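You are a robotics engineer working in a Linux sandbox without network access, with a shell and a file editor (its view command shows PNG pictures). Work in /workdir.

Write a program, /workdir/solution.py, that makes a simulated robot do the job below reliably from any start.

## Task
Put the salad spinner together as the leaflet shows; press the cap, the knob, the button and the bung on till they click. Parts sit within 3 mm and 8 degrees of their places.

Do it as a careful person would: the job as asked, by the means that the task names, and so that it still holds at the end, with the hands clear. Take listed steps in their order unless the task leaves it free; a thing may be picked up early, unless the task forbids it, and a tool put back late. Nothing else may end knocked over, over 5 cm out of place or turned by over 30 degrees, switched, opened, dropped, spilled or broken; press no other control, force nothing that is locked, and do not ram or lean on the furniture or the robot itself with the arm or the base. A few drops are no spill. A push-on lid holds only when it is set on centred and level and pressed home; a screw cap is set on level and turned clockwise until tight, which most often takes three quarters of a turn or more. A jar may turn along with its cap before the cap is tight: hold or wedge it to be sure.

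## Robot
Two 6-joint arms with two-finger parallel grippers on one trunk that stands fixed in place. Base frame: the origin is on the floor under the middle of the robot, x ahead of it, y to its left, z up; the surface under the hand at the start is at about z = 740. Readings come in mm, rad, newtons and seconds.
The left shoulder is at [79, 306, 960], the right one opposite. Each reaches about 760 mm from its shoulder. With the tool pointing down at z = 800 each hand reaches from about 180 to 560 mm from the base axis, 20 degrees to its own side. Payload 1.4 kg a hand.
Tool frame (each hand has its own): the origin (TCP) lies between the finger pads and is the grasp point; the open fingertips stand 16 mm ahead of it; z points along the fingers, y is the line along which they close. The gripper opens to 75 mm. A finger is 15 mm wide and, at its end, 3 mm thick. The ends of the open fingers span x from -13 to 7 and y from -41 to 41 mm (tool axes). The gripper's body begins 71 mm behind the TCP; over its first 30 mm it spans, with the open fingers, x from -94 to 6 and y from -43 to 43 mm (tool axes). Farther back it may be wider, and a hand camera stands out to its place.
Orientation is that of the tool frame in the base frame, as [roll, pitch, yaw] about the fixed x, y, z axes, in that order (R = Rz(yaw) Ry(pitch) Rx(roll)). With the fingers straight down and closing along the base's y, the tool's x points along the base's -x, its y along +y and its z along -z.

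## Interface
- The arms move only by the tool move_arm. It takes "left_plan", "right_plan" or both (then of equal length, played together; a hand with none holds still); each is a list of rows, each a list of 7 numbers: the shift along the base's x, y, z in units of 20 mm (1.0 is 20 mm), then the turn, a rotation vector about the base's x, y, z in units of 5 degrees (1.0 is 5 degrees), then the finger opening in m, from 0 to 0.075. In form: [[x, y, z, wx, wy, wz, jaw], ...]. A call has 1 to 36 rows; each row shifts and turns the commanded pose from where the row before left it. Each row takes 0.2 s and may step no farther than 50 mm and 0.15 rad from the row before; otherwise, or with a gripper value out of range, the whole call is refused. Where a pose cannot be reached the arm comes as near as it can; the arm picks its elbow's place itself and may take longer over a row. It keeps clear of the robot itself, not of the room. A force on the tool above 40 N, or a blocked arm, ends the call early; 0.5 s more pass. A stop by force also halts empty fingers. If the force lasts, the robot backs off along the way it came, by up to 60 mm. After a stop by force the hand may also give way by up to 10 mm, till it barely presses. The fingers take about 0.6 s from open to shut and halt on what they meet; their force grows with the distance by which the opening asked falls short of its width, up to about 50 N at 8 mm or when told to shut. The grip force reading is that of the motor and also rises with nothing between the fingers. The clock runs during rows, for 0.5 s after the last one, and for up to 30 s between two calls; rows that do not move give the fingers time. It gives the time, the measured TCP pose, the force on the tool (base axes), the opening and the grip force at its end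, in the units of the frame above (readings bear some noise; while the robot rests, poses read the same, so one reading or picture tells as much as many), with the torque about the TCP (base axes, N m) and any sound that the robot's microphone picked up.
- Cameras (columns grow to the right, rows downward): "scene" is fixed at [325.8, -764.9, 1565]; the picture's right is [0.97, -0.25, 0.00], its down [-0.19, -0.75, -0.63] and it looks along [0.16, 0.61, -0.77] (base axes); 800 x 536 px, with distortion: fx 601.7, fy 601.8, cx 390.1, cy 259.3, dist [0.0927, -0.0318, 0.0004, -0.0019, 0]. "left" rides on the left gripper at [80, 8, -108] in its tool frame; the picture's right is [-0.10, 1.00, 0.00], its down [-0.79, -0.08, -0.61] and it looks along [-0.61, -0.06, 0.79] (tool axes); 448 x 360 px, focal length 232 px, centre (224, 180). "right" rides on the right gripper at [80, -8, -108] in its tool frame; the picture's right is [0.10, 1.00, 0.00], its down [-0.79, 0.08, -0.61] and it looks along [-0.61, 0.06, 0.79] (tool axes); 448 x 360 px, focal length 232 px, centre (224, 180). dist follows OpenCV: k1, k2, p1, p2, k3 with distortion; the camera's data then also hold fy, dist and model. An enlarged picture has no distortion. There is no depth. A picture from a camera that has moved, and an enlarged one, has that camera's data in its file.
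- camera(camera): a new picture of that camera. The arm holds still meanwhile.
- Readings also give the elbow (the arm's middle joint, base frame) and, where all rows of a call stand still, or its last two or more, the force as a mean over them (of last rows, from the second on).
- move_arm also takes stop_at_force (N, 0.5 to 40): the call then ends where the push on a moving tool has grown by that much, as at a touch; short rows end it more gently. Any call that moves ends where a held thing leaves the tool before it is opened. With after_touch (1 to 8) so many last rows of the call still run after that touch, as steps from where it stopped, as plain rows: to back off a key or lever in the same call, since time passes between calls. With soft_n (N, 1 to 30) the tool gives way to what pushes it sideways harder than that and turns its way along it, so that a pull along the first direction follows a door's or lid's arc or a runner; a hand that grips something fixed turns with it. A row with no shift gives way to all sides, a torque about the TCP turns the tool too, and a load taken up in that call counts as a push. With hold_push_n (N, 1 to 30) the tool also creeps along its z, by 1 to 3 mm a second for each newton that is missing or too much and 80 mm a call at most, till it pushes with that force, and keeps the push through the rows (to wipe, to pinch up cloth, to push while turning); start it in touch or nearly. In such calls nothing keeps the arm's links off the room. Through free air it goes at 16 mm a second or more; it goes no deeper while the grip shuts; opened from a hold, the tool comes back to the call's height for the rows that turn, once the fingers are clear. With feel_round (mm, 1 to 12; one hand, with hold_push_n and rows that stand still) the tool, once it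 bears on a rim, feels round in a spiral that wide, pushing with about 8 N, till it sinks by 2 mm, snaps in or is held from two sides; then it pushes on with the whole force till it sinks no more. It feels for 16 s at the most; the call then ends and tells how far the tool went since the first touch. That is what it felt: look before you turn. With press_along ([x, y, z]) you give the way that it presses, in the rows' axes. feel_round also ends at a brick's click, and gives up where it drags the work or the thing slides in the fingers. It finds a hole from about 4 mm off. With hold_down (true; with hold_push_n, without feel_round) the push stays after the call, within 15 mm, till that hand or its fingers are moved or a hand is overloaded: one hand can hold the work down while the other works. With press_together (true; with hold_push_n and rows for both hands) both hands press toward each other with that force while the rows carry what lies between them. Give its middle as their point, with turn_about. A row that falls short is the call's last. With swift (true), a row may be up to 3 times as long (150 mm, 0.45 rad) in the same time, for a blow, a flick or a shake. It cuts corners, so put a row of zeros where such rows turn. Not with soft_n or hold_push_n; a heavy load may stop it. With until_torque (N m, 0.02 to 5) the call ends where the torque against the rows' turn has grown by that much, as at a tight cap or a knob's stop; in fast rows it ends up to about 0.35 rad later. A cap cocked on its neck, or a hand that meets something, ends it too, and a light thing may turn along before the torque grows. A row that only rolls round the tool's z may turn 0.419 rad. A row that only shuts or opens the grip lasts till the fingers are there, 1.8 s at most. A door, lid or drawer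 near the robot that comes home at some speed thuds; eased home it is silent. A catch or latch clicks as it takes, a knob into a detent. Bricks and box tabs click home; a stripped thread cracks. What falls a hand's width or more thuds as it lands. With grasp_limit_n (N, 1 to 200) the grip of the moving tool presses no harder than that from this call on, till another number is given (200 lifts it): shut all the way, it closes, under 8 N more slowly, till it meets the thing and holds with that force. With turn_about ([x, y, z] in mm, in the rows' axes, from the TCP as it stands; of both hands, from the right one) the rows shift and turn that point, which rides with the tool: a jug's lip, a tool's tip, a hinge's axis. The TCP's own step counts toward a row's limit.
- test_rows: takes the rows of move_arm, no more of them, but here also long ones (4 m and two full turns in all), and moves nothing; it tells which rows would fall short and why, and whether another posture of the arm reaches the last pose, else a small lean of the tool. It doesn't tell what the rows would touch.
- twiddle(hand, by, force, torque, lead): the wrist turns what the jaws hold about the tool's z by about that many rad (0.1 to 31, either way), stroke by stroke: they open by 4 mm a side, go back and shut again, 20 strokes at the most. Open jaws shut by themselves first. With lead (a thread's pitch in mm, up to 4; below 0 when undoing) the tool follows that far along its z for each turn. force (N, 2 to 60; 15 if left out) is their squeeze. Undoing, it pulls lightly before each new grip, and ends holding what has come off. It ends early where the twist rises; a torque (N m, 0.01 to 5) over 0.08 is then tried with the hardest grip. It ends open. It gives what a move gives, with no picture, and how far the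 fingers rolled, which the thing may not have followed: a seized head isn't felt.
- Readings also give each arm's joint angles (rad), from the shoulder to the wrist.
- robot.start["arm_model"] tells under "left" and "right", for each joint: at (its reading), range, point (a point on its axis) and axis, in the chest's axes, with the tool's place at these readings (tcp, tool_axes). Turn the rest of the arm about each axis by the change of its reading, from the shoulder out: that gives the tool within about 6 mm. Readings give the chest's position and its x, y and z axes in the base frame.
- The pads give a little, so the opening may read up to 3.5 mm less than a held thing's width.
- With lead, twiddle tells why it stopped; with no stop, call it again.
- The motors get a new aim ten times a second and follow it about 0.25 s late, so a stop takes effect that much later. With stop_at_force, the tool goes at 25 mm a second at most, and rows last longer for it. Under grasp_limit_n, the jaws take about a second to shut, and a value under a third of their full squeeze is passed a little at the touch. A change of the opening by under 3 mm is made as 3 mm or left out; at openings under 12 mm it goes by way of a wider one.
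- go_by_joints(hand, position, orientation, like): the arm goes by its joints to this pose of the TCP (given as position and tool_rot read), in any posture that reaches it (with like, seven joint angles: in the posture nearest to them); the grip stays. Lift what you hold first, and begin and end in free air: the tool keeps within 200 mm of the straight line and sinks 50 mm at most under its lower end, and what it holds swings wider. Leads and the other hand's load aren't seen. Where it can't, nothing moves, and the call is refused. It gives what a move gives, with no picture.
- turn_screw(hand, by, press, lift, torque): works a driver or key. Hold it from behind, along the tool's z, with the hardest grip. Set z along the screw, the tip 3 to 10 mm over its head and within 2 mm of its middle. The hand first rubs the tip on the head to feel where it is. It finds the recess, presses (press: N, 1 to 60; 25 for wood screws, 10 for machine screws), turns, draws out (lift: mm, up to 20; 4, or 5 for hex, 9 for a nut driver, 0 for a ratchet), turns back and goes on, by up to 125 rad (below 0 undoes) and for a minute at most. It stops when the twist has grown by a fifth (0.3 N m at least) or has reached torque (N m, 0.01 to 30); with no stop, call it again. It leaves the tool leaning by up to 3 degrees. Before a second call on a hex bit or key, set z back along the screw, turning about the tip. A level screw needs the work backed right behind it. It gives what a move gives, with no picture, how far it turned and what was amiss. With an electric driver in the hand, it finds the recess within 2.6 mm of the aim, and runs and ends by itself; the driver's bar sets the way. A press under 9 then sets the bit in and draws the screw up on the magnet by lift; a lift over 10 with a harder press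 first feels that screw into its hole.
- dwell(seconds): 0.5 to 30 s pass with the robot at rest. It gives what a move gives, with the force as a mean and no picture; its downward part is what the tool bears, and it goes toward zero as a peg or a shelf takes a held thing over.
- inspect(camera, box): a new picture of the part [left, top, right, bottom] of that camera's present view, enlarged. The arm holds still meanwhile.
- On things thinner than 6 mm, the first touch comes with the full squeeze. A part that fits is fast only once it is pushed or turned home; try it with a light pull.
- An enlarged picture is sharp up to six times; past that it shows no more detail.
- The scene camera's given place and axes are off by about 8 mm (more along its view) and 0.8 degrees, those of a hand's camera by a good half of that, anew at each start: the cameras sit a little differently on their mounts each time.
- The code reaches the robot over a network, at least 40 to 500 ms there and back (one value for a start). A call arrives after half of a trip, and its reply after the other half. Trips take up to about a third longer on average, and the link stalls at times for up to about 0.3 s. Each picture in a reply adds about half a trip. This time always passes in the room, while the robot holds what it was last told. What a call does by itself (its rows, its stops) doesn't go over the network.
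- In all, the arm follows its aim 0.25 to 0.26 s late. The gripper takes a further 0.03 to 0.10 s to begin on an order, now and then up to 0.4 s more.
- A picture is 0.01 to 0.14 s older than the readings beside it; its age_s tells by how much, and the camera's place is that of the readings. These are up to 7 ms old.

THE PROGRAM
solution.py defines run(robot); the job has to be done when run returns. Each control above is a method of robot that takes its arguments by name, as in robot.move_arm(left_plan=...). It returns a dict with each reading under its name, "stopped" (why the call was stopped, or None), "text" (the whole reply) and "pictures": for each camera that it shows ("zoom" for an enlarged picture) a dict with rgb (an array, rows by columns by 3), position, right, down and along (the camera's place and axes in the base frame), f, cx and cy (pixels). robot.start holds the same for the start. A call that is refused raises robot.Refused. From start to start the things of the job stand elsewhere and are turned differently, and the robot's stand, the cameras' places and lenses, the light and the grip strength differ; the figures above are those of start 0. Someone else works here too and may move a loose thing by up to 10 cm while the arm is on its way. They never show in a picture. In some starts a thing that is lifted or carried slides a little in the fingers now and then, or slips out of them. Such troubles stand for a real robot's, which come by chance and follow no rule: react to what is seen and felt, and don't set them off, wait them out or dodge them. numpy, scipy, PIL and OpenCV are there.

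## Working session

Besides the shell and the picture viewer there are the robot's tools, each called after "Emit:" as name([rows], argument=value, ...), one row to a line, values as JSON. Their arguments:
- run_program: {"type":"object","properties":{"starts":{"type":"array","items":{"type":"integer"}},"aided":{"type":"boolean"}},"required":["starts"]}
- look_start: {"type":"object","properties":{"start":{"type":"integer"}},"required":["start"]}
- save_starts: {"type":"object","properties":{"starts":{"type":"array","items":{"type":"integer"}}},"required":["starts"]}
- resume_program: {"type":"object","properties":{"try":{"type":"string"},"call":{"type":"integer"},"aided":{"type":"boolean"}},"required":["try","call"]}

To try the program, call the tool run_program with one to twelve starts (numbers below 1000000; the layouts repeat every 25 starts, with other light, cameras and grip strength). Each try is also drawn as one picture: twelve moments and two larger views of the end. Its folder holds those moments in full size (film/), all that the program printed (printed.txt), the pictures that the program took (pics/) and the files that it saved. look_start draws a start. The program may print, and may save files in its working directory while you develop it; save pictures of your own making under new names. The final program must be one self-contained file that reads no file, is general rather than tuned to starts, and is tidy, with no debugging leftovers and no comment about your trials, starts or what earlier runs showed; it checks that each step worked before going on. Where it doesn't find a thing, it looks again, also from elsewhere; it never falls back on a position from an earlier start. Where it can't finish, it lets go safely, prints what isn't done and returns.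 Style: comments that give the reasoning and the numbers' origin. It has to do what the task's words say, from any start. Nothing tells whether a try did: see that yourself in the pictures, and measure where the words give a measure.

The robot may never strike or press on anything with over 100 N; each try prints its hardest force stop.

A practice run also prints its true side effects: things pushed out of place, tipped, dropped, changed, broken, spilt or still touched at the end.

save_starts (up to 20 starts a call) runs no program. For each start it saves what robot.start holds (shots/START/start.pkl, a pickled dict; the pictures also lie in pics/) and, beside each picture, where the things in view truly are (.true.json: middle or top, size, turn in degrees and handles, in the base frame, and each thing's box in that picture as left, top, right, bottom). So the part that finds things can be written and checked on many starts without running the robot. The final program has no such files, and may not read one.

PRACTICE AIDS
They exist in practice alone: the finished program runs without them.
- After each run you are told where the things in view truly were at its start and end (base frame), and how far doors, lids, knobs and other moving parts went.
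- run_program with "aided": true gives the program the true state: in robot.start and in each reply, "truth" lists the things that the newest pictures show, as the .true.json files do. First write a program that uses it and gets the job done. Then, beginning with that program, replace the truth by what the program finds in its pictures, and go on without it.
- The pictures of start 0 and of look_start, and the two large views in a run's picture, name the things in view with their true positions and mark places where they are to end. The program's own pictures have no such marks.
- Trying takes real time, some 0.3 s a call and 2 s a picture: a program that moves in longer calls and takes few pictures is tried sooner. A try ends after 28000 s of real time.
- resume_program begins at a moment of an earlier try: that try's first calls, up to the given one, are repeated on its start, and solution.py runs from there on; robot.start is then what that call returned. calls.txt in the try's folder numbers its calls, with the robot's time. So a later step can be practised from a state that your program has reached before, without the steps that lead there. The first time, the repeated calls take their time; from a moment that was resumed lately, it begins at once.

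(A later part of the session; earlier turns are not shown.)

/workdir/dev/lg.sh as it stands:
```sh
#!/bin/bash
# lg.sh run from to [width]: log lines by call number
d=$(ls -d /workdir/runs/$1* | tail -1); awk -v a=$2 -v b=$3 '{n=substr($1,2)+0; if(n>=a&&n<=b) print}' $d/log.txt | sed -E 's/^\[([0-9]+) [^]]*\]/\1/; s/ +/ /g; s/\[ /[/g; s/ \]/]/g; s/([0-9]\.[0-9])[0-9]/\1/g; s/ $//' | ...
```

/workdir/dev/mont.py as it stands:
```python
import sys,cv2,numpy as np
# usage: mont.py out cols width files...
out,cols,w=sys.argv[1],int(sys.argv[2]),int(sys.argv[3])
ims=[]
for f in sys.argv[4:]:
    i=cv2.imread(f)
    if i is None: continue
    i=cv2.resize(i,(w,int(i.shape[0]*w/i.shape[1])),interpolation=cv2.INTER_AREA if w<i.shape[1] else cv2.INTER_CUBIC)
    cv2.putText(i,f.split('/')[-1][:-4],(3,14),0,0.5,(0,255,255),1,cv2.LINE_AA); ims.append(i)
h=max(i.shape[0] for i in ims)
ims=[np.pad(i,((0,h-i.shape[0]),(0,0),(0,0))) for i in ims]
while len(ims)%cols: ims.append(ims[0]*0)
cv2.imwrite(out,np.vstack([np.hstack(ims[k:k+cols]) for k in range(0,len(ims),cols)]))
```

```bash
cd /workdir; dev/lg.sh 027_start85 0 9999 200 | grep -E "=====|TROUBLE|hindr|WORK|ENTRY|CAUGHT|heard|spent" | cut -c1-200 | tail -50; cat runs/027_start85/printed.txt | tail -12
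```

```text
71 spent {'test_rows': (13, 5), 'move_arm': (13, 32), 'camera': (17, 12), 'inspect': (28, 25)} cpu 20
71 hindrance here 3.854478540127775 ['planet', 'planet', 'planet', 'knob', 'cap', 'plunger']
71 ===== basket left from [640. 261. 787.] t0 lean 30>30 w 18 drop 0.0 cost 2.5/2.5
117 spent {'test_rows': (15, 7), 'move_arm': (42, 89), 'camera': (27, 19), 'inspect': (33, 30)} cpu 25
117 ===== plate right from [412. 158. 785.] t0 lean 35>35 w 12 drop 0.0 cost 0.3/0.3
156 spent {'test_rows': (18, 8), 'move_arm': (63, 129), 'camera': (35, 23), 'inspect': (40, 36)} cpu 28
156 ===== lid right from [560. -384. 761.] t0 lean 20>20 w 5 drop 0.0 cost 0.5/0.5
214 spent {'test_rows': (21, 11), 'move_arm': (90, 178), 'camera': (53, 33), 'inspect': (50, 44)} cpu 37
214 ===== sun REST [392.0 193.1 759.8] t90 right from [692. -232. 752.] t85 lean 45>40 w 22 drop 0.0 cost 5.2/14.6
238 ===== sun left from [398. 203. 760.] t90 lean 26>65 w 18.8 drop 2.0 cost 3.4/3.4
290 spent {'test_rows': (28, 19), 'move_arm': (130, 261), 'camera': (58, 36), 'inspect': (74, 59)} cpu 52
290 ===== planet right from [579. -191. 758.] t0 lean 25>25 w 14 drop 1.0 cost 3.0/3.0
292 TROUBLE the right hand has no free way there
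292 ===== planet right from [579. -191. 758.] t0 lean 30>30 w 14 drop 1.0 cost 3.0/3.0
341 spent {'test_rows': (32, 26), 'move_arm': (156, 308), 'camera': (61, 38), 'inspect': (92, 70)} cpu 67
341 ===== planet right from [465. -190. 757.] t0 lean 40>40 w 14 drop 1.0 cost 1.3/1.3
381 spent {'test_rows': (35, 29), 'move_arm': (178, 346), 'camera': (63, 39), 'inspect': (105, 78)} cpu 76
381 ===== planet right from [337. -204. 758.] t0 lean 35>35 w 14 drop 1.0 cost 1.2/1.2
427 spent {'test_rows': (37, 33), 'move_arm': (207, 389), 'camera': (65, 40), 'inspect': (118, 85)} cpu 85
427 ===== wheel right from [340. -413. 770.] t0 lean 25>25 w 24 drop 1.0 cost 1.2/1.2
481 spent {'test_rows': (40, 36), 'move_arm': (234, 443), 'camera': (68, 41), 'inspect': (139, 98)} cpu 94
481 ===== collar right from [424. -308. 753.] t0 lean 25>25 w 22 drop 2.0 cost 1.7/1.7
497 move r 20 [84.1 243.8 143.3] -> [444.4 -287.5 950.4] F [-0.1 0.3 -0.3] w 0.0 35.9 stopped in row 9 (right hand): the held thing left the tool heard: thud
497 TROUBLE the collar slipped out of the fingers
499 ===== collar right from [439. -307. 753.] t0 lean 20>20 w 22 drop 2.0 cost 1.8/1.8
543 spent {'test_rows': (46, 42), 'move_arm': (262, 482), 'camera': (73, 44), 'inspect': (162, 111)} cpu 109
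543 ===== cap right from [394. -261. 756.] t0 lean 25>25 w 24 drop 0.0 cost 0.9/0.9
588 move r 3 [-1.4 -1.1 -1.5] -> [509.6 -67.2 907.6] F [1.1 1.3 10.4] w 22.5 51.0 heard: snap
594 spent {'test_rows': (50, 45), 'move_arm': (288, 540), 'camera': (76, 45), 'inspect': (180, 121)} cpu 116
594 ===== knob REST [373.7 207.9 759.4] t90 left from [596. 76. 760.] t85 lean 35>30 w 22.8 drop 0.0 cost 2.2/10.0
617 ===== knob left from [396. 201. 759.] t86 lean 21>65 w 22.8 drop 0.0 cost 1.6/1.6
685 move l 3 [0.5 -0.8 -0.9] -> [466.2 -89.8 926.9] F [-4.3 -0.9 15.7] w 21.4 51.0 heard: snap
693 spent {'test_rows': (55, 50), 'move_arm': (357, 793), 'camera': (80, 47), 'inspect': (201, 135)} cpu 133
693 ===== plunger left from [548. 56. 752.] t0 lean 40>40 w 12 drop 5.0 cost 2.6/2.6
746 spent {'test_rows': (58, 69), 'move_arm': (386, 843), 'camera': (83, 49), 'inspect': (219, 145)} cpu 141
746 ===== button left from [431. 358. 758.] t12 lean 36>25 w 30 drop 0.0 cost 0.5/0.5
795 move l 4 [3.1 -2.0 0.8] -> [499.3 2.1 883.2] F [2.9 -1. 7.5] w 28.8 51.4 heard: snap
801 spent {'test_rows': (62, 71), 'move_arm': (416, 909), 'camera': (86, 50), 'inspect': (237, 155)} cpu 148
801 ===== bung left from [356. 365. 761.] t0 lean 50>50 w 12.6 drop 0.0 cost 3.6/3.6
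818 move l 29 [143.5 -497.0 159.5] -> [445.9 270.9 981.] F [-2.1 0.2 -0.1] w 0.0 39.5 stopped in row 12 (left hand): the held thing left the tool heard: thud
818 TROUBLE the bung slipped out of the fingers
823 ===== bung left from [418. 321. 760.] t0 lean 50>50 w 12.6 drop 0.0 cost 3.2/3.2
888 move l 2 [-0.5 0.7 -1.2] -> [505. -146.9 887.8] F [-1.2 -1.2 13.6] w 11.5 51.2 heard: snap
893 TROUBLE the left arm was stopped: out of reach
894 ===== bung right from [509. -134. 858.] t1 lean 24>25 w 12.6 drop 0.0 cost 2.0/2.0
910 move r 4 [2.3 0.0 64.7] -> [513.5 -136.6 958.6] F [3.5 1.8 0.1] w 11.5 51.4 heard: pop
938 move r 2 [0.2 -0.0 -1.1] -> [515.2 -135.8 878.7] F [-2.2 -1. 8.4] w 11.5 51.3 heard: snap
943 spent {'test_rows': (72, 87), 'move_arm': (499, 1174), 'camera': (94, 54), 'inspect': (278, 184)} cpu 170
Fitting the planet: the right hand has no free way there.
Fitting the collar: the collar slipped out of the fingers.
Fitting the bung: the bung slipped out of the fingers.
Fitting the bung: the left arm was stopped: out of reach.
The salad spinner is put together.
```

```bash
cd /workdir; cat dev/lg.sh; cat dev/devtools.py
```

```text
#!/bin/bash
# lg.sh run from to [width]: log lines by call number
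d=$(ls -d /workdir/runs/$1* | tail -1); awk -v a=$2 -v b=$3 '{n=substr($1,2)+0; if(n>=a&&n<=b) print}' $d/log.txt | sed -E 's/^\[([0-9]+) [^]]*\]/\1/; s/ +/ /g; s/\[ /[/g; s/ \]/]/g; s/([0-9]\.[0-9])[0-9]/\1/g; s/ $//' | cut -c1-${4:-170}
"""development helpers, exec'd into the program's namespace"""
import time, pickle, os, sys, json
np.set_printoptions(precision=2, suppress=True, linewidth=170)
TRUE={'spinner bowl':'bowl','spinner basket':'basket','drive plate':'plate','spinner lid':'lid','small gear':'sun','planet gear':'planet','crank wheel':'wheel','spacer collar':'collar','brake plunger':'plunger','centre cap':'cap','crank knob':'knob','brake button':'button','bung':'bung','basket board':'board','gear board':'board'}
def overlay(view, items, scale=2, im=None):
    if im is None: im=cv2.resize(view.rgb,None,fx=scale,fy=scale,interpolation=cv2.INTER_CUBIC)[...,::-1].copy()
    for u,col in items:
        for p in (u+.5)*scale-.5: cv2.circle(im,(int(p[0]*16),int(p[1]*16)),15,col,-1,cv2.LINE_AA,4)
    return im
class Dev:
    def __init__(s): s.f=None; s.n=0; s.t=0; s.view=None; s.t0=time.time(); s.keep=True; s.quiet=False; s.last=None
    def note(s,*a):
        if s.quiet: return
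        if s.f is None: s.f=open('log.txt','a',buffering=1)
        print(f'[{s.n} {s.t:.0f}s r{time.time()-s.t0:.0f}]',*a,file=s.f)
    def asked(s,b,control,args,r):
        s.flush(); s.n+=1; s.t=r.get('time',s.t); s.last=r; s.bench=b
        if r.get('truth'): s.newest=r['truth']
        for p in r.get('pictures',{}).values(): s.pic=p
        if control=='test_rows' and 'every row' not in r['text']: s.note('test',r['text'][:200])
        if control=='move_arm':
            for side in('left','right'):
                if side+'_plan' in args:
                    o={k:v for k,v in args.items() if 'plan' not in k}; pl=np.array(args[side+'_plan']); d=pl[:,:3].sum(0)*20
                    extra=[l for l in r['text'].split('\n') if not l.startswith(('time','left_','right_','chest')) and l!=r['stopped'] and 'truth' not in l[:20] and 'pics/' not in l and 'joints allow' not in l]
                    s.note('move',side[0],len(pl),d,'->',np.array(r[side+'_position']),'F',np.array(r[side+'_contact_force']),'w',r[side+'_width'],r[side+'_finger_force'],*[f'{k}={v}' for k,v in o.items() if k!='press_along'],(r['stopped'] or '').split(';')[0],*extra)
    def fitted(s,b,view,thing,fit):
        if s.quiet: return
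        if view is not s.view: s.flush(); s.view=view; s.items=[]; s.names=[]; s.vn=getattr(view,'n',s.n); s.recs=[]; s.vpic=getattr(view,'pic',None) or s.pic
        name=thing.name if thing else 'fingers'
        if fit.count:
            u=fit.sample(fit.pose,5)[0]; s.items.append((u,(255,0,255) if fit.good else (0,0,255)))
            d=both(view.camera.pose[:3,:3])@step_to(fit.pose,fit.guess)
            s.note(f'  fit {view.camera.name} px{fit.px:.1f} {name} m{fit.match:.2f} n{fit.count} s{fit.surprise:.1f}',getattr(fit,'loose','ok') if fit.good else 'BAD','d',d[:3],d[3:]/DEG)
        else: s.note(f'  fit {view.camera.name} {name} not visible')
        s.names.append(f'{name} {fit.match:.2f}')
        s.recs.append(dict(kind=thing.kind if thing else None,guess=fit.guess,cov=fit.cov,pose=fit.pose,good=fit.good,match=fit.match,count=fit.count,
            held=bool(thing and isinstance(thing.parent,Arm)),cam=view.camera.pose,parts=[(p.kind,p.pose,p is thing) for p in b.parts if p.known],arms=[(a.side,a.pose,a.width,a.q) for a in b.arms]))
    def hyp(s,kind,T,fit,score):
        if getattr(s,'verbose',0): print('    hyp',kind,T[:3,3],T[:3,2],f'm{fit.match:.2f} n{fit.count} sc{score:.2f}')
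    def sighted(s,b,view,kind,point,best):
        s.note('clue',view.camera.name,kind,point,'->',best.kind,round(best.score,2),*([] if best.pose is None else [best.pose[:3,3],f'tilt {tilt_of(best.pose)/DEG:.0f}']))
        s.sight=getattr(s,'sight',[])+[(view,kind,point,best)]; s.sight=s.sight[-40 if s.quiet else -1:]
        if best.score<=SURE_SMALL and not s.quiet:
            os.makedirs('v',exist_ok=True); cv2.imwrite(f'v/{s.n:04d}x.jpg',view.rgb[...,::-1],[1,85])
    def flush(s):
        if s.view is None: return
        im=overlay(s.view,s.items,2 if s.view.extent[0]<500 else 1.4); cv2.putText(im,f'{s.vn} '+', '.join(s.names),(4,18),0,.55,(0,255,255),1,cv2.LINE_AA)
        os.makedirs('v',exist_ok=True); cv2.imwrite(f'v/{s.vn:04d}{s.view.camera.name[0]}.jpg',im,[1,80])
        if s.keep:
            pic=dict(s.vpic); pic['rgb']=cv2.imencode('.jpg',pic['rgb'],[1,96,cv2.IMWRITE_JPEG_SAMPLING_FACTOR,0x111111])[1]
            pickle.dump((s.view.camera.name,pic,s.recs),open(f'v/{s.vn:04d}.pkl','wb'))
        s.view=None
    def snap(s,b,camera,point=None,radius=None,tag=''):
        v=b.shoot(camera,point,radius); os.makedirs('v',exist_ok=True); cv2.imwrite(f'v/{s.n:04d}{tag}.jpg',v.rgb[...,::-1],[1,90]); return v
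def true_pose(t):
    c=np.array(t['centre'],float); k=TRUE[t['name']]
    if k=='board': return pose([c[0],c[1],748],rotation([0,0,(t['yaw']+90)*DEG]))
    return pose([c[0],c[1],t['foot_top_z'][0] if not t['tilt'] else c[2]-t['size'][2]/2],rotation([0,0,t.get('yaw',0)*DEG]))
def seed_from_truth(b,truth):
    for t in truth:
        k=TRUE.get(t['name'])
        if not k: continue
        T=true_pose(t); same=[p for p in b.parts+b.boards if p.kind==k]
        if any(p.known and norm(p.pose[:2,3]-T[:2,3])<15 for p in same): continue
        free=[p for p in same if not p.known]
        if free:
            free[0].reset(T,spread((3,3,.15),(.1,.1,2)) if not t['tilt'] else spread(3,(20,20,1))); free[0].known=True
DEV=Dev()
_vi=View.__init__
def _view_init(v,camera,picture): _vi(v,camera,picture); v.n=DEV.n; v.pic=picture
View.__init__=_view_init
class _P(pickle.Pickler):
    def persistent_id(s,o):
        if o is s.robot: return 'robot'
        if o is BOARD: return 'BOARD'
        for k,v in SHAPES.items():
            if o is v: return 'shape:'+k
        if isinstance(o,type) and globals().get(o.__name__) is o and o.__module__==Bench.__module__: return 'class:'+o.__name__
class _U(pickle.Unpickler):
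    def persistent_load(s,p):
        if p=='robot': return s.robot
        if p=='BOARD': return BOARD
        k,n=p.split(':'); return SHAPES[n] if k=='shape' else globals()[n]
def checkpoint(b,tag,extra=None):
    os.makedirs('ck',exist_ok=True)
    with open(f'ck/{DEV.n:04d}_{tag}.pkl','wb') as f:
        p=_P(f); p.robot=b.robot; p.dump((b,DEV.n,extra))
def restore(robot,path):
    import glob
    with open(sorted(glob.glob('/workdir/runs/'+path))[0],'rb') as f:
        u=_U(f); u.robot=robot; b,DEV.n,extra=u.load()
    return b,extra
def truth_of(kind):
    return [(t['centre'],t.get('tilt'),t.get('foot_top_z')) for t in getattr(DEV,'newest',[]) if TRUE.get(t['name'])==kind]
def _at(tag,seat):
    M=inverse(seat.pose)@seat.part.pose
    DEV.note(' ',tag,'at',seat.pose[:3,:3]@M[:3,3],f'slant {tilt_of(M)/DEG:.1f} doubt {seat.doubt():.2f}')
DEV.at=_at
RESUME=None
def _planned(part,c,target):
    T=c.source.pose@c.take; U=c.target.pose@c.leave
    DEV.note('=====',part.name,'' if c.target is target else f'REST {c.target.pose[:3,3]} t{tilt_of(c.target.pose)/DEG:.0f}',c.arm.side,'from',part.middle.round(),f't{tilt_of(part.pose)/DEG:.0f} lean {180-tilt_of(T)/DEG:.0f}>{180-tilt_of(U)/DEG:.0f} w {c.grip.width} drop {c.drop} cost {c.cost:.1f}/{c.total:.1f}')
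DEV.planned=_planned
_ask=Bench.ask; SPENT={}
def _timed(b,control,**k):
    t=time.time(); r=_ask(b,control,**k); e=SPENT.setdefault(control,[0,0]); e[0]+=1; e[1]+=time.time()-t; return r
Bench.ask=_timed
def _truth(b,part=None):
    DEV.note('spent',{k:(n,round(t)) for k,(n,t) in SPENT.items()},'cpu',round(time.process_time()))
    if part is None: DEV.note('FOUND',*[f"{p.kind}{p.middle.round()}t{tilt_of(p.pose)/DEG:.0f}" if p.known else p.kind+' MISSING' for p in b.parts+b.boards])
    else: DEV.note('truth',truth_of(part.kind),truth_of('bowl'))
DEV.truth=_truth
```

```bash
cd /workdir; dev/lg.sh 027_start85 884 945 190; ls runs/027_start85 runs/027_start85/film
```

```text
885 fit left px4.6 lid m0.7 n406 s2.0 ok d [-0.0 -0.4 -1.3] [0.1 0.3 0.2]
885 fit left px4.8 bung m0.8 n215 s0.0 ok d [0.1 -0. -0.0] [0.0 0.0 0.]
885 fit scene px3.2 lid m0.6 n336 s0.5 ok d [0.1 -0.4 0.1] [0.0 -0.0 -0.]
885 fit scene bung not visible
885 fit right px3.7 lid m0.8 n313 s0.7 ok d [0.1 -0.0 0.1] [-0.0 -0.1 0.1]
885 fit right px4.6 bung m0.9 n105 s0.4 ok d [-0.3 0.0 0.1] [-0.0 0.0 -0.0]
885 seen at [0.1 -0.0 3.2] slant 1.6 doubt 0.2
886 move l 3 [-1.5 1.8 -6.6] -> [504.4 -146.2 890.6] F [-5.4 6.3 10.1] w 11.5 50.9
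886 steer 0.7 at [0.1 -0.0 1.1] slant 0.5 doubt 0.3
887 move l 3 [1.8 -2.5 -1.3] -> [505. -146.9 889.9] F [-5.5 4.4 10.9] w 11.5 50.8
887 steer -1.3 at [0.6 -0.8 0.4] slant 0.3 doubt 0.3
888 move l 2 [-0.5 0.7 -1.2] -> [505. -146.9 887.8] F [-1.2 -1.2 13.6] w 11.5 51.2 heard: snap
888 steer -2.1 at [0.5 -1.0 -1.8] slant 0.6 doubt 0.3
889 move l 4 [-2.0 2.6 4.2] -> [504.6 -147. 888.6] F [-1.7 3.6 4.2] w 11.5 50.8
890 move l 2 [0. 0. 1.6] -> [504.3 -147.3 888.9] F [-2.1 3.5 4.1] w 11.5 50.8
891 move l 2 [0. 0. 1.6] -> [503.8 -147.4 889.5] F [-0.6 0.4 4.6] w 11.5 51.6
892 move l 2 [-0.1 0.2 1.9] -> [502.5 -147.2 889.8] F [-2.3 3.8 3.6] w 11.5 50.5
893 move l 2 [0. 0. 0.] -> [502.6 -147. 890.6] F [1. -1.7 0.4] w 20.5 0.1 left hand out of reach, approached as far as the arm can: row 1 (row 1: the arm can't take that pose from this postu
893 TROUBLE the left arm was stopped: out of reach
894 move l 6 [0.2 2.7 29.4] -> [493.4 -141.1 901.5] F [0.3 0. -2.7] w 20.5 0.0
894 ===== bung right from [509. -134. 858.] t1 lean 24>25 w 12.6 drop 0.0 cost 2.0/2.0
896 move l 33 [-422.8 714.7 109.8] -> [65.9 573.8 1015.7] F [0.2 2. 2.] w 20.5 0.0
898 move r 9 [16.1 144.7 -9.0] -> [514.9 -140.6 901.7] F [-0.1 -0.3 1.8] w 25.3 0.1
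899 fit right plate not visible
899 fit right px1.2 wheel m0.9 n102 s7.5 ok d [-1.7 -1.6 -1.1] [0.1 0. -0.6]
899 fit right px1.2 lid m0.7 n312 s6.3 ok d [-1.0 0.9 -0.0] [0.0 -0.1 0.0]
899 fit right bowl not visible
899 fit right basket not visible
901 fit right px5.2 bung m0.8 n305 s3.4 ok d [0.0 1.0 -0.3] [0.1 -0.3 0.0]
901 fit scene px3.2 bung m0.7 n62 s0.3 LOOSEALL(m0.3 s4) d [-2.4 0.9 0.2] [-0.4 0.0 -1.7]
901 fit right px5.2 bung m0.2 n306 s4.5 BAD d [0.1 -0.3 1.2] [-0.1 0.7 -0.5]
901 fit scene px3.2 bung m0.7 n62 s0.1 ok d [-0.0 0.0 0.2] [-0.3 0.0 -0.0]
902 move r 3 [-4.7 2.3 -17.6] -> [511. -137.7 883.1] F [-1.2 0. 0.6] w 25.3 0.0
903 fit right px6.6 bung m0.8 n362 s6.1 ok d [1.1 1.2 -0.4] [0.6 -0.3 0.3]
904 move r 3 [0.1 1.2 -4.0] -> [511.1 -137.5 877.3] F [0.7 0.1 0.4] w 25.3 0.0
905 move r 3 [-0.1 0.2 -6.7] -> [511.9 -138.1 872.5] F [1.3 1.3 0.6] w 25.3 0.0
905 at grasp, off [-0.0 -0.1 0.5 -0.2 0.2 -0.0]
906 move r 2 [0. 0. 0.] -> [512.3 -138.5 872.5] F [-3.1 -0.7 2.4] w 11.5 51.1
907 move r 6 [-2.4 -1.6 24.6] -> [511.8 -138.8 890.7] F [0.7 0.4 -3.4] w 11.5 50.7
908 fit right px5.5 bung m0.7 n270 s0.2 ok d [0.4 0.1 -0.7] [-0.0 0.2 -0.]
908 in hand [-0.2 0.0 0.2 -0.0 0.2 0.0]
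910 move r 4 [2.3 0.0 64.7] -> [513.5 -136.6 958.6] F [3.5 1.8 0.1] w 11.5 51.4 heard: pop
911 fit right px1.0 wheel m0.8 n92 s9.2 LOOSE(m0.6 s6) d [-0.2 0.4 3.9] [-2.2 0.2 0.3]
911 fit right px1.0 lid m0.8 n346 s6.3 LOOSEALL(m0.7 s13) d [-0.3 -0.3 2.6] [-2.4 0.1 1.4]
911 fit right plate not visible
911 fit right basket not visible
911 fit right bowl not visible
912 fit right px5.5 bung m0.8 n272 s0.0 ok d [0.1 0.0 0.] [0.1 -0.3 -0.]
913 move r 4 [4.0 2.1 -2.6] -> [518.3 -133.6 959.3] F [-2.8 -1.1 -1.4] w 11.5 51.1
913 steer 78.7 at [3.2 2.2 79.0] slant 0.7 doubt 1.7
915 fit right px3.4 lid m0.7 n388 s3.3 ok d [-1.5 1.6 -0.9] [-0.3 0.3 0.1]
915 fit right px5.2 bung m0.8 n204 s0.0 ok d [0.0 0.0 -0.0] [0.0 -0.0 0.]
915 fit scene px3.2 lid m0.7 n545 s1.2 ok d [-0.9 -0.2 1.0] [-0.3 -0.0 0.0]
915 fit scene bung not visible
915 seen at [4.3 0.5 79.5] slant 1.0 doubt 0.5
916 move r 8 [0.9 3.7 -12.4] -> [515.5 -130.6 948.] F [-0.8 -1.2 1.] w 11.5 50.6
916 steer 67.6 at [1.2 3.7 68.4] slant 0.3 doubt 0.6
917 move r 7 [-0.0 -2.5 -9.3] -> [515.1 -133.5 932.8] F [3.9 1.5 1.2] w 11.5 50.7
917 steer 56.5 at [0.1 2.2 53.3] slant 0.4 doubt 0.6
918 move r 7 [0.0 -0.4 -14.8] -> [515.8 -134.1 922.7] F [0.7 0. 0.9] w 11.5 51.6
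918 steer 41.4 at [0.8 1.5 43.3] slant 0.5 doubt 0.6
919 move r 7 [-0.5 -0.1 -12.] -> [515.3 -134.1 911.4] F [0. -0.3 0.4] w 11.5 50.4
919 steer 31.3 at [0.4 1.3 32.1] slant 0.5 doubt 0.7
920 move r 7 [-0.3 -0.4 -12.7] -> [515.1 -134.5 899.6] F [-0.3 0.8 1.8] w 11.5 51.3
920 steer 20.1 at [0.1 1.3 20.3] slant 0.5 doubt 0.7
921 move r 4 [0.0 -1.1 -10.2] -> [514.5 -135.8 888.5] F [-0.3 0.7 1.3] w 11.5 50.6
921 steer 10.3 at [-0.4 -0.0 9.3] slant 0.5 doubt 0.7
923 fit right px4.0 lid m0.7 n468 s2.7 ok d [0.6 -0.7 0.5] [-0.0 0.0 -0.2]
923 fit right px5.0 bung m0.8 n245 s0.1 ok d [-0.0 -0.0 -0.0] [-0.0 0.2 -0.0]
923 fit scene px3.2 lid m0.6 n427 s1.2 ok d [-0.3 0.4 1.3] [-0.0 0.0 0.0]
923 fit scene bung not visible
923 seen at [-0.4 0.8 8.8] slant 0.5 doubt 0.3
924 move r 2 [0.5 -0.5 -0.3] -> [515.4 -136.2 887.1] F [-1.7 -0.7 1.2] w 11.5 51.2
924 steer 8.5 at [-0.0 0.4 7.4] slant 0.6 doubt 0.4
926 fit right px4.0 lid m0.7 n442 s0.5 ok d [0.1 0.1 0.1] [-0.0 -0.0 -0.0]
926 fit right px5.0 bung m0.8 n245 s0.1 ok d [-0.0 -0.0 -0.0] [-0.0 0.1 -0.0]
926 fit scene px3.2 lid m0.6 n428 s0.5 ok d [-0.1 0.1 0.7] [0.0 0.0 -0.]
926 fit scene bung not visible
926 seen at [0.1 0.0 7.5] slant 0.6 doubt 0.3
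927 move r 2 [-0.1 0.2 -2.7] -> [515.3 -136. 885.8] F [0.1 -0.4 2.6] w 11.5 51.1
927 steer 5.8 at [0.0 -0.0 6.0] slant 0.6 doubt 0.4
928 move r 2 [-0.2 0.1 -1.4] -> [515.4 -135.8 884.9] F [-2.5 -0.6 3.8] w 11.5 51.4
928 steer 5.0 at [0.1 0.0 5.1] slant 0.7 doubt 0.4
929 move r 2 [-0.1 0.1 -0.4] -> [515.4 -135.8 884.9] F [-2.9 -0.6 3.7] w 11.5 50.8
929 steer 4.6 at [0.1 0.0 5.1] slant 0.7 doubt 0.4
930 move r 2 [-0.1 0.1 -0.5] -> [515.2 -135.8 884.4] F [0.7 0.5 6.2] w 11.5 50.6
930 steer 4.6 at [0.0 -0.0 4.6] slant 0.6 doubt 0.4
931 move r 3 [-3.7 -1.1 0.4] -> [514.8 -135.1 884.3] F [-4.6 -1.1 1.2] w 11.5 50.8
931 steer 5.4 at [-0.1 -0.0 4.5] slant 0.7 doubt 0.4
932 move r 3 [4.0 1.6 -1.9] -> [514.9 -134.6 883.9] F [-3.4 -0.9 5.8] w 11.5 51.0
932 steer 2.8 at [-0.0 0.3 4.1] slant 0.7 doubt 0.4
933 move r 2 [0.0 -0.2 -1.9] -> [515.1 -134.7 882.6] F [-0.1 0.2 9.1] w 11.5 50.5
933 steer 2.1 at [0.1 0.3 2.8] slant 0.7 doubt 0.4
935 fit right px4.0 lid m0.8 n405 s0.9 ok d [-0.0 0.1 -1.0] [-0.0 0.1 0.1]
935 fit right px4.9 bung m0.8 n236 s0.0 ok d [0.1 -0. -0.0] [-0.0 0.0 -0.]
935 fit scene px3.2 lid m0.6 n433 s0.5 ok d [-0.2 0.0 0.8] [-0.0 -0.0 0.0]
935 fit scene bung not visible
935 seen at [0.1 0.2 3.7] slant 0.7 doubt 0.5
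936 move r 2 [-0.0 -0.1 -2.0] -> [515. -135. 881.4] F [0. 0.6 11.4] w 11.5 51.3
936 steer 1.8 at [-0.1 0.1 2.4] slant 0.7 doubt 0.5
937 move r 2 [0.1 -0.0 -1.6] -> [514.9 -134.9 880.9] F [-3.5 -1. 12.4] w 11.5 51.2
937 steer 0.8 at [-0.2 0.1 1.9] slant 0.7 doubt 0.5
938 move r 2 [0.2 -0.0 -1.1] -> [515.2 -135.8 878.7] F [-2.2 -1. 8.4] w 11.5 51.3 heard: snap
938 steer 0.8 at [-0.1 0.0 -0.2] slant 0.7 doubt 0.6
939 move r 3 [-3.1 -1.1 5.5] -> [515.3 -135.4 879.6] F [-2.3 -0.5 2.2] w 11.5 51.4
940 move r 2 [0. 0. 0.] -> [515.2 -135.4 879.7] F [0. -0.7 1.7] w 20.5 0.1
941 move r 3 [-1.1 1.4 23.7] -> [515.4 -134.7 899.1] F [-0.1 -0.1 -1.1] w 20.5 0.1
943 fit right px3.9 lid m0.7 n353 s8.1 ok d [0.6 -0.1 1.8] [-0.1 -0.2 -0.0]
943 fit right px4.7 bung m0.7 n274 s0.2 ok d [-0.0 -0.0 0.3] [-0.4 -0.0 -0.0]
943 fit scene px3.2 lid m0.7 n456 s1.0 ok d [-0.4 0.2 0.1] [0.0 0.1 0.0]
943 fit scene bung not visible
943 seen at [-0.0 -0.0 0.3] slant 0.2 doubt 0.3
943 spent {'test_rows': (72, 87), 'move_arm': (499, 1174), 'camera': (94, 54), 'inspect': (278, 184)} cpu 170
943 truth [([516.0, -130.0, 865.0], 3, [852.0, 878.0])] []
945 move r 25 [-418.6 -424.9 102.5] -> [94. -559.3 1004.5] F [0.5 -2.8 1.7] w 20.5 0.0
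runs/027_start85:
calls.txt
ck
film
film.png
log.txt
pics
printed.txt
solution.py
v

runs/027_start85/film:
00_0s.png
01_53s.png
02_82s.png
03_133s.png
04_184s.png
05_278s.png
06_388s.png
07_563s.png
08_662s.png
09_817s.png
10_959s.png
11_1130s.png
```

```bash
cd /workdir; for s in 83 91 94; do echo "--- $s"; dev/lg.sh 027_start$s 0 9999 250 | grep -E "=====|TROUBLE|hindr|WORK|ENTRY|CAUGHT|FOUND" | cut -c1-170 | tail -32; done
```

```text
--- 83
67 FOUND bowl[447. -12. 790.]t0 basket[602. 336. 786.]t0 plate[333. 198. 785.]t0 lid[506. -336. 761.]t0 sun[595. -142. 758.]t0 planet[511. -181. 757.]t0 planet[304. -246.
67 hindrance here 4.11947440558759 ['sun', 'planet', 'planet', 'collar', 'knob', 'plunger']
67 ===== basket left from [602. 336. 786.] t0 lean 20>20 w 18 drop 0.0 cost 0.9/0.9
109 ===== plate left from [333. 198. 785.] t0 lean 20>20 w 12 drop 0.0 cost 0.3/0.3
155 ===== lid right from [507. -336. 761.] t0 lean 25>25 w 5 drop 0.0 cost 0.5/0.5
219 ===== sun right from [595. -142. 758.] t0 lean 35>35 w 18.8 drop 2.0 cost 1.0/1.0
276 ===== planet right from [511. -180. 757.] t0 lean 20>20 w 14 drop 1.0 cost 2.6/2.6
319 ===== planet left from [305. -247. 757.] t0 lean 40>40 w 14 drop 1.0 cost 0.7/0.7
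364 ===== planet right from [440. -151. 756.] t0 lean 40>40 w 14 drop 1.0 cost 0.8/0.8
417 ===== wheel right from [292. -398. 769.] t0 lean 25>25 w 24 drop 1.0 cost 2.1/2.1
468 ===== collar right from [332. -196. 753.] t0 lean 20>20 w 22 drop 2.0 cost 1.8/1.8
515 ===== cap right from [378. -439. 756.] t0 lean 25>25 w 24 drop 0.0 cost 0.8/0.8
567 ===== knob REST [287.1 -60.1 751.4] t90 left from [573. 63. 751.] t85 lean 25>20 w 22.8 drop 0.0 cost 3.5/10.8
569 TROUBLE the left hand has no free way there
569 ===== knob REST [287.1 -60.1 751.4] t90 left from [573. 63. 751.] t85 lean 25>20 w 22.8 drop 0.0 cost 5.5/12.8
569 TROUBLE the left hand has no free way there
569 ===== knob REST [287.1 -60.1 751.4] t90 left from [573. 63. 751.] t85 lean 25>20 w 22.8 drop 0.0 cost 7.5/14.8
569 TROUBLE the left hand has no free way there
569 ===== knob REST [287.1 -60.1 751.4] t90 left from [573. 63. 751.] t85 lean 25>20 w 22.8 drop 0.0 cost 9.5/16.8
569 TROUBLE the left hand has no free way there
569 ===== knob REST [287.1 -60.1 751.4] t90 left from [573. 63. 751.] t85 lean 25>20 w 22.8 drop 0.0 cost 11.5/18.8
569 TROUBLE the left hand has no free way there
569 ===== knob REST [287.1 -60.1 751.4] t90 left from [573. 63. 751.] t85 lean 25>20 w 22.8 drop 0.0 cost 13.5/20.8
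569 TROUBLE the left hand has no free way there
--- 91
54 FOUND bowl[507. 38. 790.]t0 basket[653. 364. 787.]t0 plate[430. 256. 785.]t0 lid[566. -285. 761.]t0 sun[655. -117. 758.]t0 planet[584. -108. 757.]t0 planet[466. -81. 7
54 hindrance here 4.27519880075329 ['sun', 'planet', 'planet', 'planet', 'collar', 'knob', 'cap', 'plunger']
54 ===== basket left from [653. 364. 787.] t0 lean 30>30 w 18 drop 0.0 cost 2.5/2.5
103 ===== plate left from [429. 255. 785.] t0 lean 25>25 w 12 drop 0.0 cost 0.2/0.2
147 CAUGHT
156 ===== lid right from [567. -285. 761.] t0 lean 35>35 w 5 drop 0.0 cost 0.6/0.6
230 ===== sun right from [656. -116. 758.] t0 lean 40>42 w 18.8 drop 2.0 cost 1.1/1.1
285 ===== planet right from [585. -108. 757.] t0 lean 40>40 w 14 drop 1.0 cost 3.1/3.1
334 ===== planet right from [467. -81. 756.] t25 lean 38>60 w 14 drop 1.0 cost 3.6/3.6
383 ===== planet right from [374. -93. 758.] t0 lean 35>35 w 14 drop 1.0 cost 0.7/0.7
426 ===== wheel right from [342. -355. 769.] t8 lean 36>35 w 24 drop 1.0 cost 1.4/1.4
459 TROUBLE the wheel or its place is not to be seen
470 ===== wheel right from [341. -357. 768.] t7 lean 32>35 w 24 drop 1.0 cost 1.9/1.9
518 CAUGHT
525 CAUGHT
535 ===== collar right from [490. -158. 753.] t0 lean 35>35 w 22 drop 6.0 cost 1.8/1.8
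583 ===== cap left from [379. -180. 756.] t0 lean 30>30 w 24 drop 0.0 cost 1.0/1.0
635 ===== knob left from [655. 118. 751.] t83 lean 38>44 w 22.8 drop 0.0 cost 3.0/3.0
642 TROUBLE the knob is not where it was
644 TROUBLE no grip takes the knob to its place
644 TROUBLE no grip takes the knob to its place
644 TROUBLE no grip takes the knob to its place
644 TROUBLE no grip takes the knob to its place
644 TROUBLE no grip takes the knob to its place
--- 94
55 FOUND bowl[451. -9. 790.]t0 basket[575. 345. 787.]t0 plate[317. 188. 785.]t0 lid[515. -331. 761.]t0 sun[581. -176. 758.]t0 planet[472. -160. 757.]t0 planet[533. -152. 
55 hindrance here 9.52063491268836 ['sun', 'planet', 'planet', 'planet', 'knob', 'cap', 'plunger']
55 ===== basket left from [575. 345. 787.] t0 lean 15>15 w 18 drop 0.0 cost 0.9/0.9
98 ===== plate right from [318. 189. 785.] t0 lean 30>30 w 12 drop 0.0 cost 0.3/0.3
142 ===== lid right from [513. -332. 761.] t0 lean 25>25 w 5 drop 0.0 cost 0.4/0.4
161 WORK MOVED?
161 TROUBLE the bowl is not to be seen
170 ===== lid right from [514. -332. 761.] t0 lean 15>15 w 5 drop 0.0 cost 0.5/0.5
227 ===== sun right from [581. -177. 758.] t0 lean 30>30 w 18.8 drop 2.0 cost 0.9/0.9
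281 ===== planet right from [472. -160. 757.] t0 lean 15>15 w 14 drop 1.0 cost 2.6/2.6
322 ===== planet right from [533. -153. 757.] t0 lean 40>40 w 14 drop 1.0 cost 1.4/1.4
371 ===== planet right from [353. -188. 758.] t0 lean 30>30 w 14 drop 1.0 cost 0.9/0.9
413 ===== wheel right from [322. -359. 769.] t0 lean 15>15 w 24 drop 1.0 cost 1.6/1.6
464 CAUGHT
472 CAUGHT
483 ===== collar right from [376. -257. 753.] t0 lean 20>20 w 22 drop 2.0 cost 1.7/1.7
530 ===== cap right from [420. -204. 756.] t0 lean 25>25 w 24 drop 0.0 cost 0.9/0.9
579 TROUBLE no grip takes the knob to its place
580 TROUBLE no grip takes the knob to its place
580 TROUBLE no grip takes the knob to its place
580 TROUBLE no grip takes the knob to its place
580 TROUBLE no grip takes the knob to its place
580 TROUBLE no grip takes the knob to its place
```

```bash
cd /workdir; python3 dev/mont.py tmp/m.png 2 800 runs/027_start83/film/00_0s.png $(ls runs/027_start83/film/11_*) runs/027_start94/film/00_0s.png $(ls runs/027_start94/film/11_*)
```

```text
(no output)
```

View /workdir/tmp/m.png

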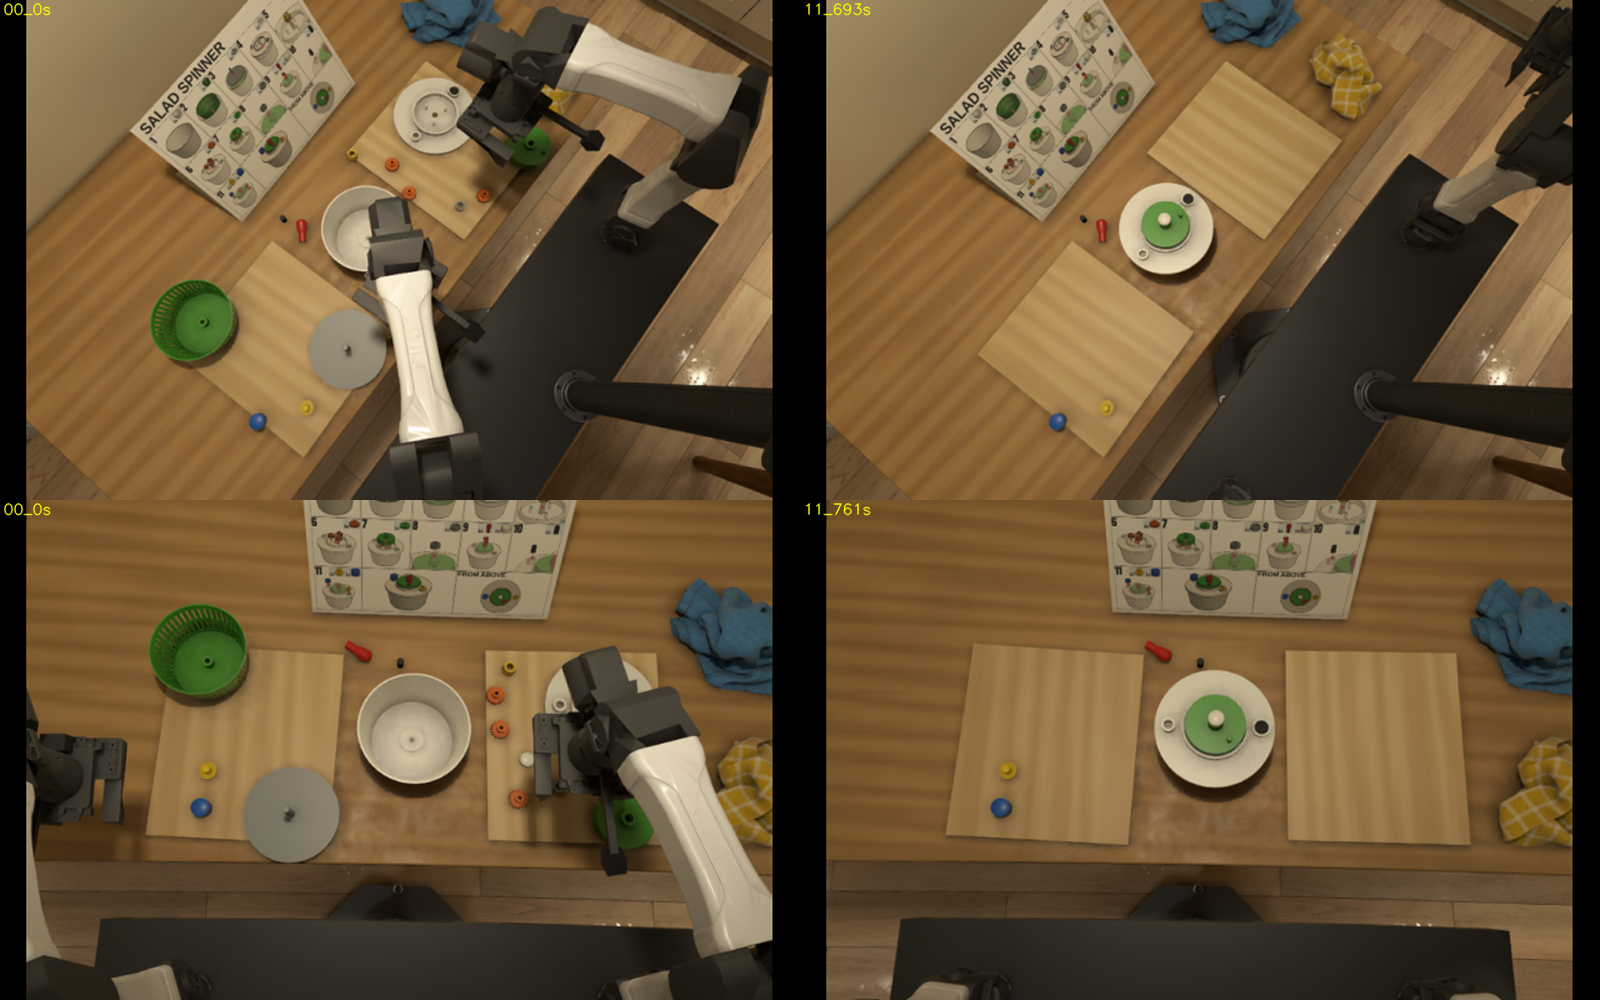

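```bash
cd /workdir; grep -h "TROUBLE" runs/0{1[5-9],2[0-7]}_*/log.txt | sed 's/.*TROUBLE //' | sort | uniq -c | sort -rn | head -40; grep -l "not where it was" runs/*/log.txt | while read f; do echo $f $(grep "not where it was" $f | cut -c1-80); done; dev/lg.sh 027_start91 635 645 200; dev/lg.sh 027_start78 0 9999 200 | grep -B8 -A10 "not where it was"
```

```text
     17 no grip takes the knob to its place
      7 the right hand has no free way there
      6 the left hand has no free way there
      6 the fingers did not get the planet
      5 the right arm cannot go that way
      5 no grip takes the sun to its place
      3 the fingers did not get the sun
      2 the plunger is nowhere to be seen
      2 the left arm was stopped: stopped in row 5 (left hand): the force on the tool passed its limit at 49 N (the readings are from after the stop); the commanded pose is now the measured one
      2 the left arm was stopped: out of reach
      2 the knob is not where it was
      2 the fingers did not get the bung
      1 the wheel or its place is not to be seen
      1 the sun slipped out of the fingers
      1 the sun is not where it was
      1 the sun has to be gripped anew
      1 the right arm was stopped: out of reach
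      1 the plunger is not where it was
      1 the plunger has not come to rest in its place
      1 the planet lies otherwise than it seemed, and needs another grip
      1 the planet is not between the fingers
      1 the lid slipped out of the fingers
      1 the left arm was stopped: stopped in row 5 (left hand): the force on the tool passed its limit at 48 N (the readings are from after the stop); the commanded pose is now the measured one
      1 the knob lies otherwise than it seemed, and needs another grip
      1 the collar slipped out of the fingers
      1 the bung slipped out of the fingers
      1 the bowl is not to be seen
      1 the basket is not to be seen in the fingers
runs/014_start1/log.txt [187 321s r481] trouble the planet is not where it was
runs/020_start77/log.txt [247 330s r317] TROUBLE the sun is not where it was
runs/021_start77/log.txt [766 1023s r1330] TROUBLE the plunger is not where it was
runs/027_start78/log.txt [648 946s r1099] TROUBLE the knob is not where it was
runs/027_start91/log.txt [642 746s r994] TROUBLE the knob is not where it was
635 fit left px4.4 lid m0.9 n76 s2.0 ok d [-1.1 0.6 -0.5] [-0.0 0.1 0.1]
635 fit left plate not visible
635 fit left px5.4 cap m0.7 n179 s0.8 ok d [0.5 0.1 -1.4] [0.0 0.1 -0.3]
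635 fit scene px4.1 lid m0.7 n668 s2.2 ok d [0.7 -0.8 0.0] [0.0 0.0 -0.0]
635 fit scene plate not visible
635 fit scene cap not visible
635 fit right lid not visible
635 fit right plate not visible
635 fit right px4.5 cap m0.6 n148 s1.9 ok d [-0.2 0.3 0.9] [-0.9 -0.2 -0.1]
635 seen at [-0.0 0.1 -0.7] slant 0.1 doubt 0.3
635 spent {'test_rows': (50, 45), 'move_arm': (309, 617), 'camera': (75, 44), 'inspect': (201, 131)} cpu 135
635 truth [([510.0, 40.0, 898.0], 0, [890.0, 905.0])] [([508.0, 40.0, 790.0], 0, [740.0, 840.0])]
635 ===== knob left from [655. 118. 751.] t83 lean 38>44 w 22.8 drop 0.0 cost 3.0/3.0
637 move r 25 [-373.5 -446.2 45.9] -> [90.4 -554. 1003.8] F [-0.2 -2.4 1.5] w 75.1 0.0
639 move l 12 [138.3 92.1 -139.3] -> [648.6 130.5 799.7] F [-0.4 -0.5 2.] w 40.6 0.0
642 fit left px4.2 knob m0.2 n232 s0.5 BAD d [0.4 0.6 0.1] [-0.6 -0.0 -1.1]
642 fit scene knob not visible
642 TROUBLE the knob is not where it was
644 clue left knob [672. 84. 772.5] -> knob 1.4 [706.3 6.6 745.4] tilt 82
644 fit left px2.5 knob m0.8 n116 s0.0 ok d [-0.2 0.0 0.1] [-0.0 0.0 -0.2]
644 TROUBLE no grip takes the knob to its place
644 TROUBLE no grip takes the knob to its place
644 TROUBLE no grip takes the knob to its place
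644 TROUBLE no grip takes the knob to its place
644 TROUBLE no grip takes the knob to its place
645 move l 11 [24.5 140.2 -104.4] -> [558.9 176.2 830.6] F [-0.1 1.2 1.] w 40.8 0.0
646 fit left basket not visible
646 fit left px1.0 bowl m0.7 n48 s8.8 ok d [-2.5 -2.0 0.0] [-0.1 0.0 -0.2]
646 fit left px1.0 lid m0.8 n142 s5.7 ok d [0.4 -0.3 -1.8] [-0.1 0.0 -0.0]
646 fit left plate not visible
646 fit left px1.0 wheel m0.9 n27 s3.9 ok d [0.3 -0.2 -1.4] [-0.3 0.3 0.1]
648 fit left px3.9 knob m0.2 n171 s4.1 BAD d [1.1 1.6 -4.0] [2.9 -0.8 -2.3]
648 fit scene knob not visible
648 TROUBLE the knob is not where it was
650 clue left knob [552. 182. 772.5] -> knob 1.4 [592.3 180. 756.3] tilt 83
650 fit left px2.7 knob m0.8 n149 s0.0 ok d [-0.0 0.0 0.0] [-0. 0. -0.0]
650 ===== knob left from [568. 178. 759.] t83 lean 19>65 w 22.8 drop 0.0 cost 3.6/3.6
652 move l 7 [-0.5 1.4 -26.0] -> [560.6 174.5 806.2] F [-4.5 1.3 0.8] w 40.8 0.0
653 fit left basket not visible
653 fit left px1.1 bowl m0.9 n43 s1.2 ok d [-0.6 -0.8 0.1] [0.0 -0.0 -0.0]
655 fit left px4.2 knob m0.8 n245 s0.4 ok d [-0.1 -0.2 -0.7] [-0.0 0.2 -0.1]
655 fit scene px3.3 knob m0.8 n73 s0.0 ok d [0.0 -0.1 -0.0] [0. 0.0 0.0]
656 move l 4 [3.5 -5.2 -24.0] -> [561.8 171.6 782.5] F [-0.3 0.1 0.7] w 40.8 0.1
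657 fit left px5.1 knob m0.8 n293 s0.5 ok d [-0.2 -0.1 -0.2] [-0.0 -0.1 -0.0]
```

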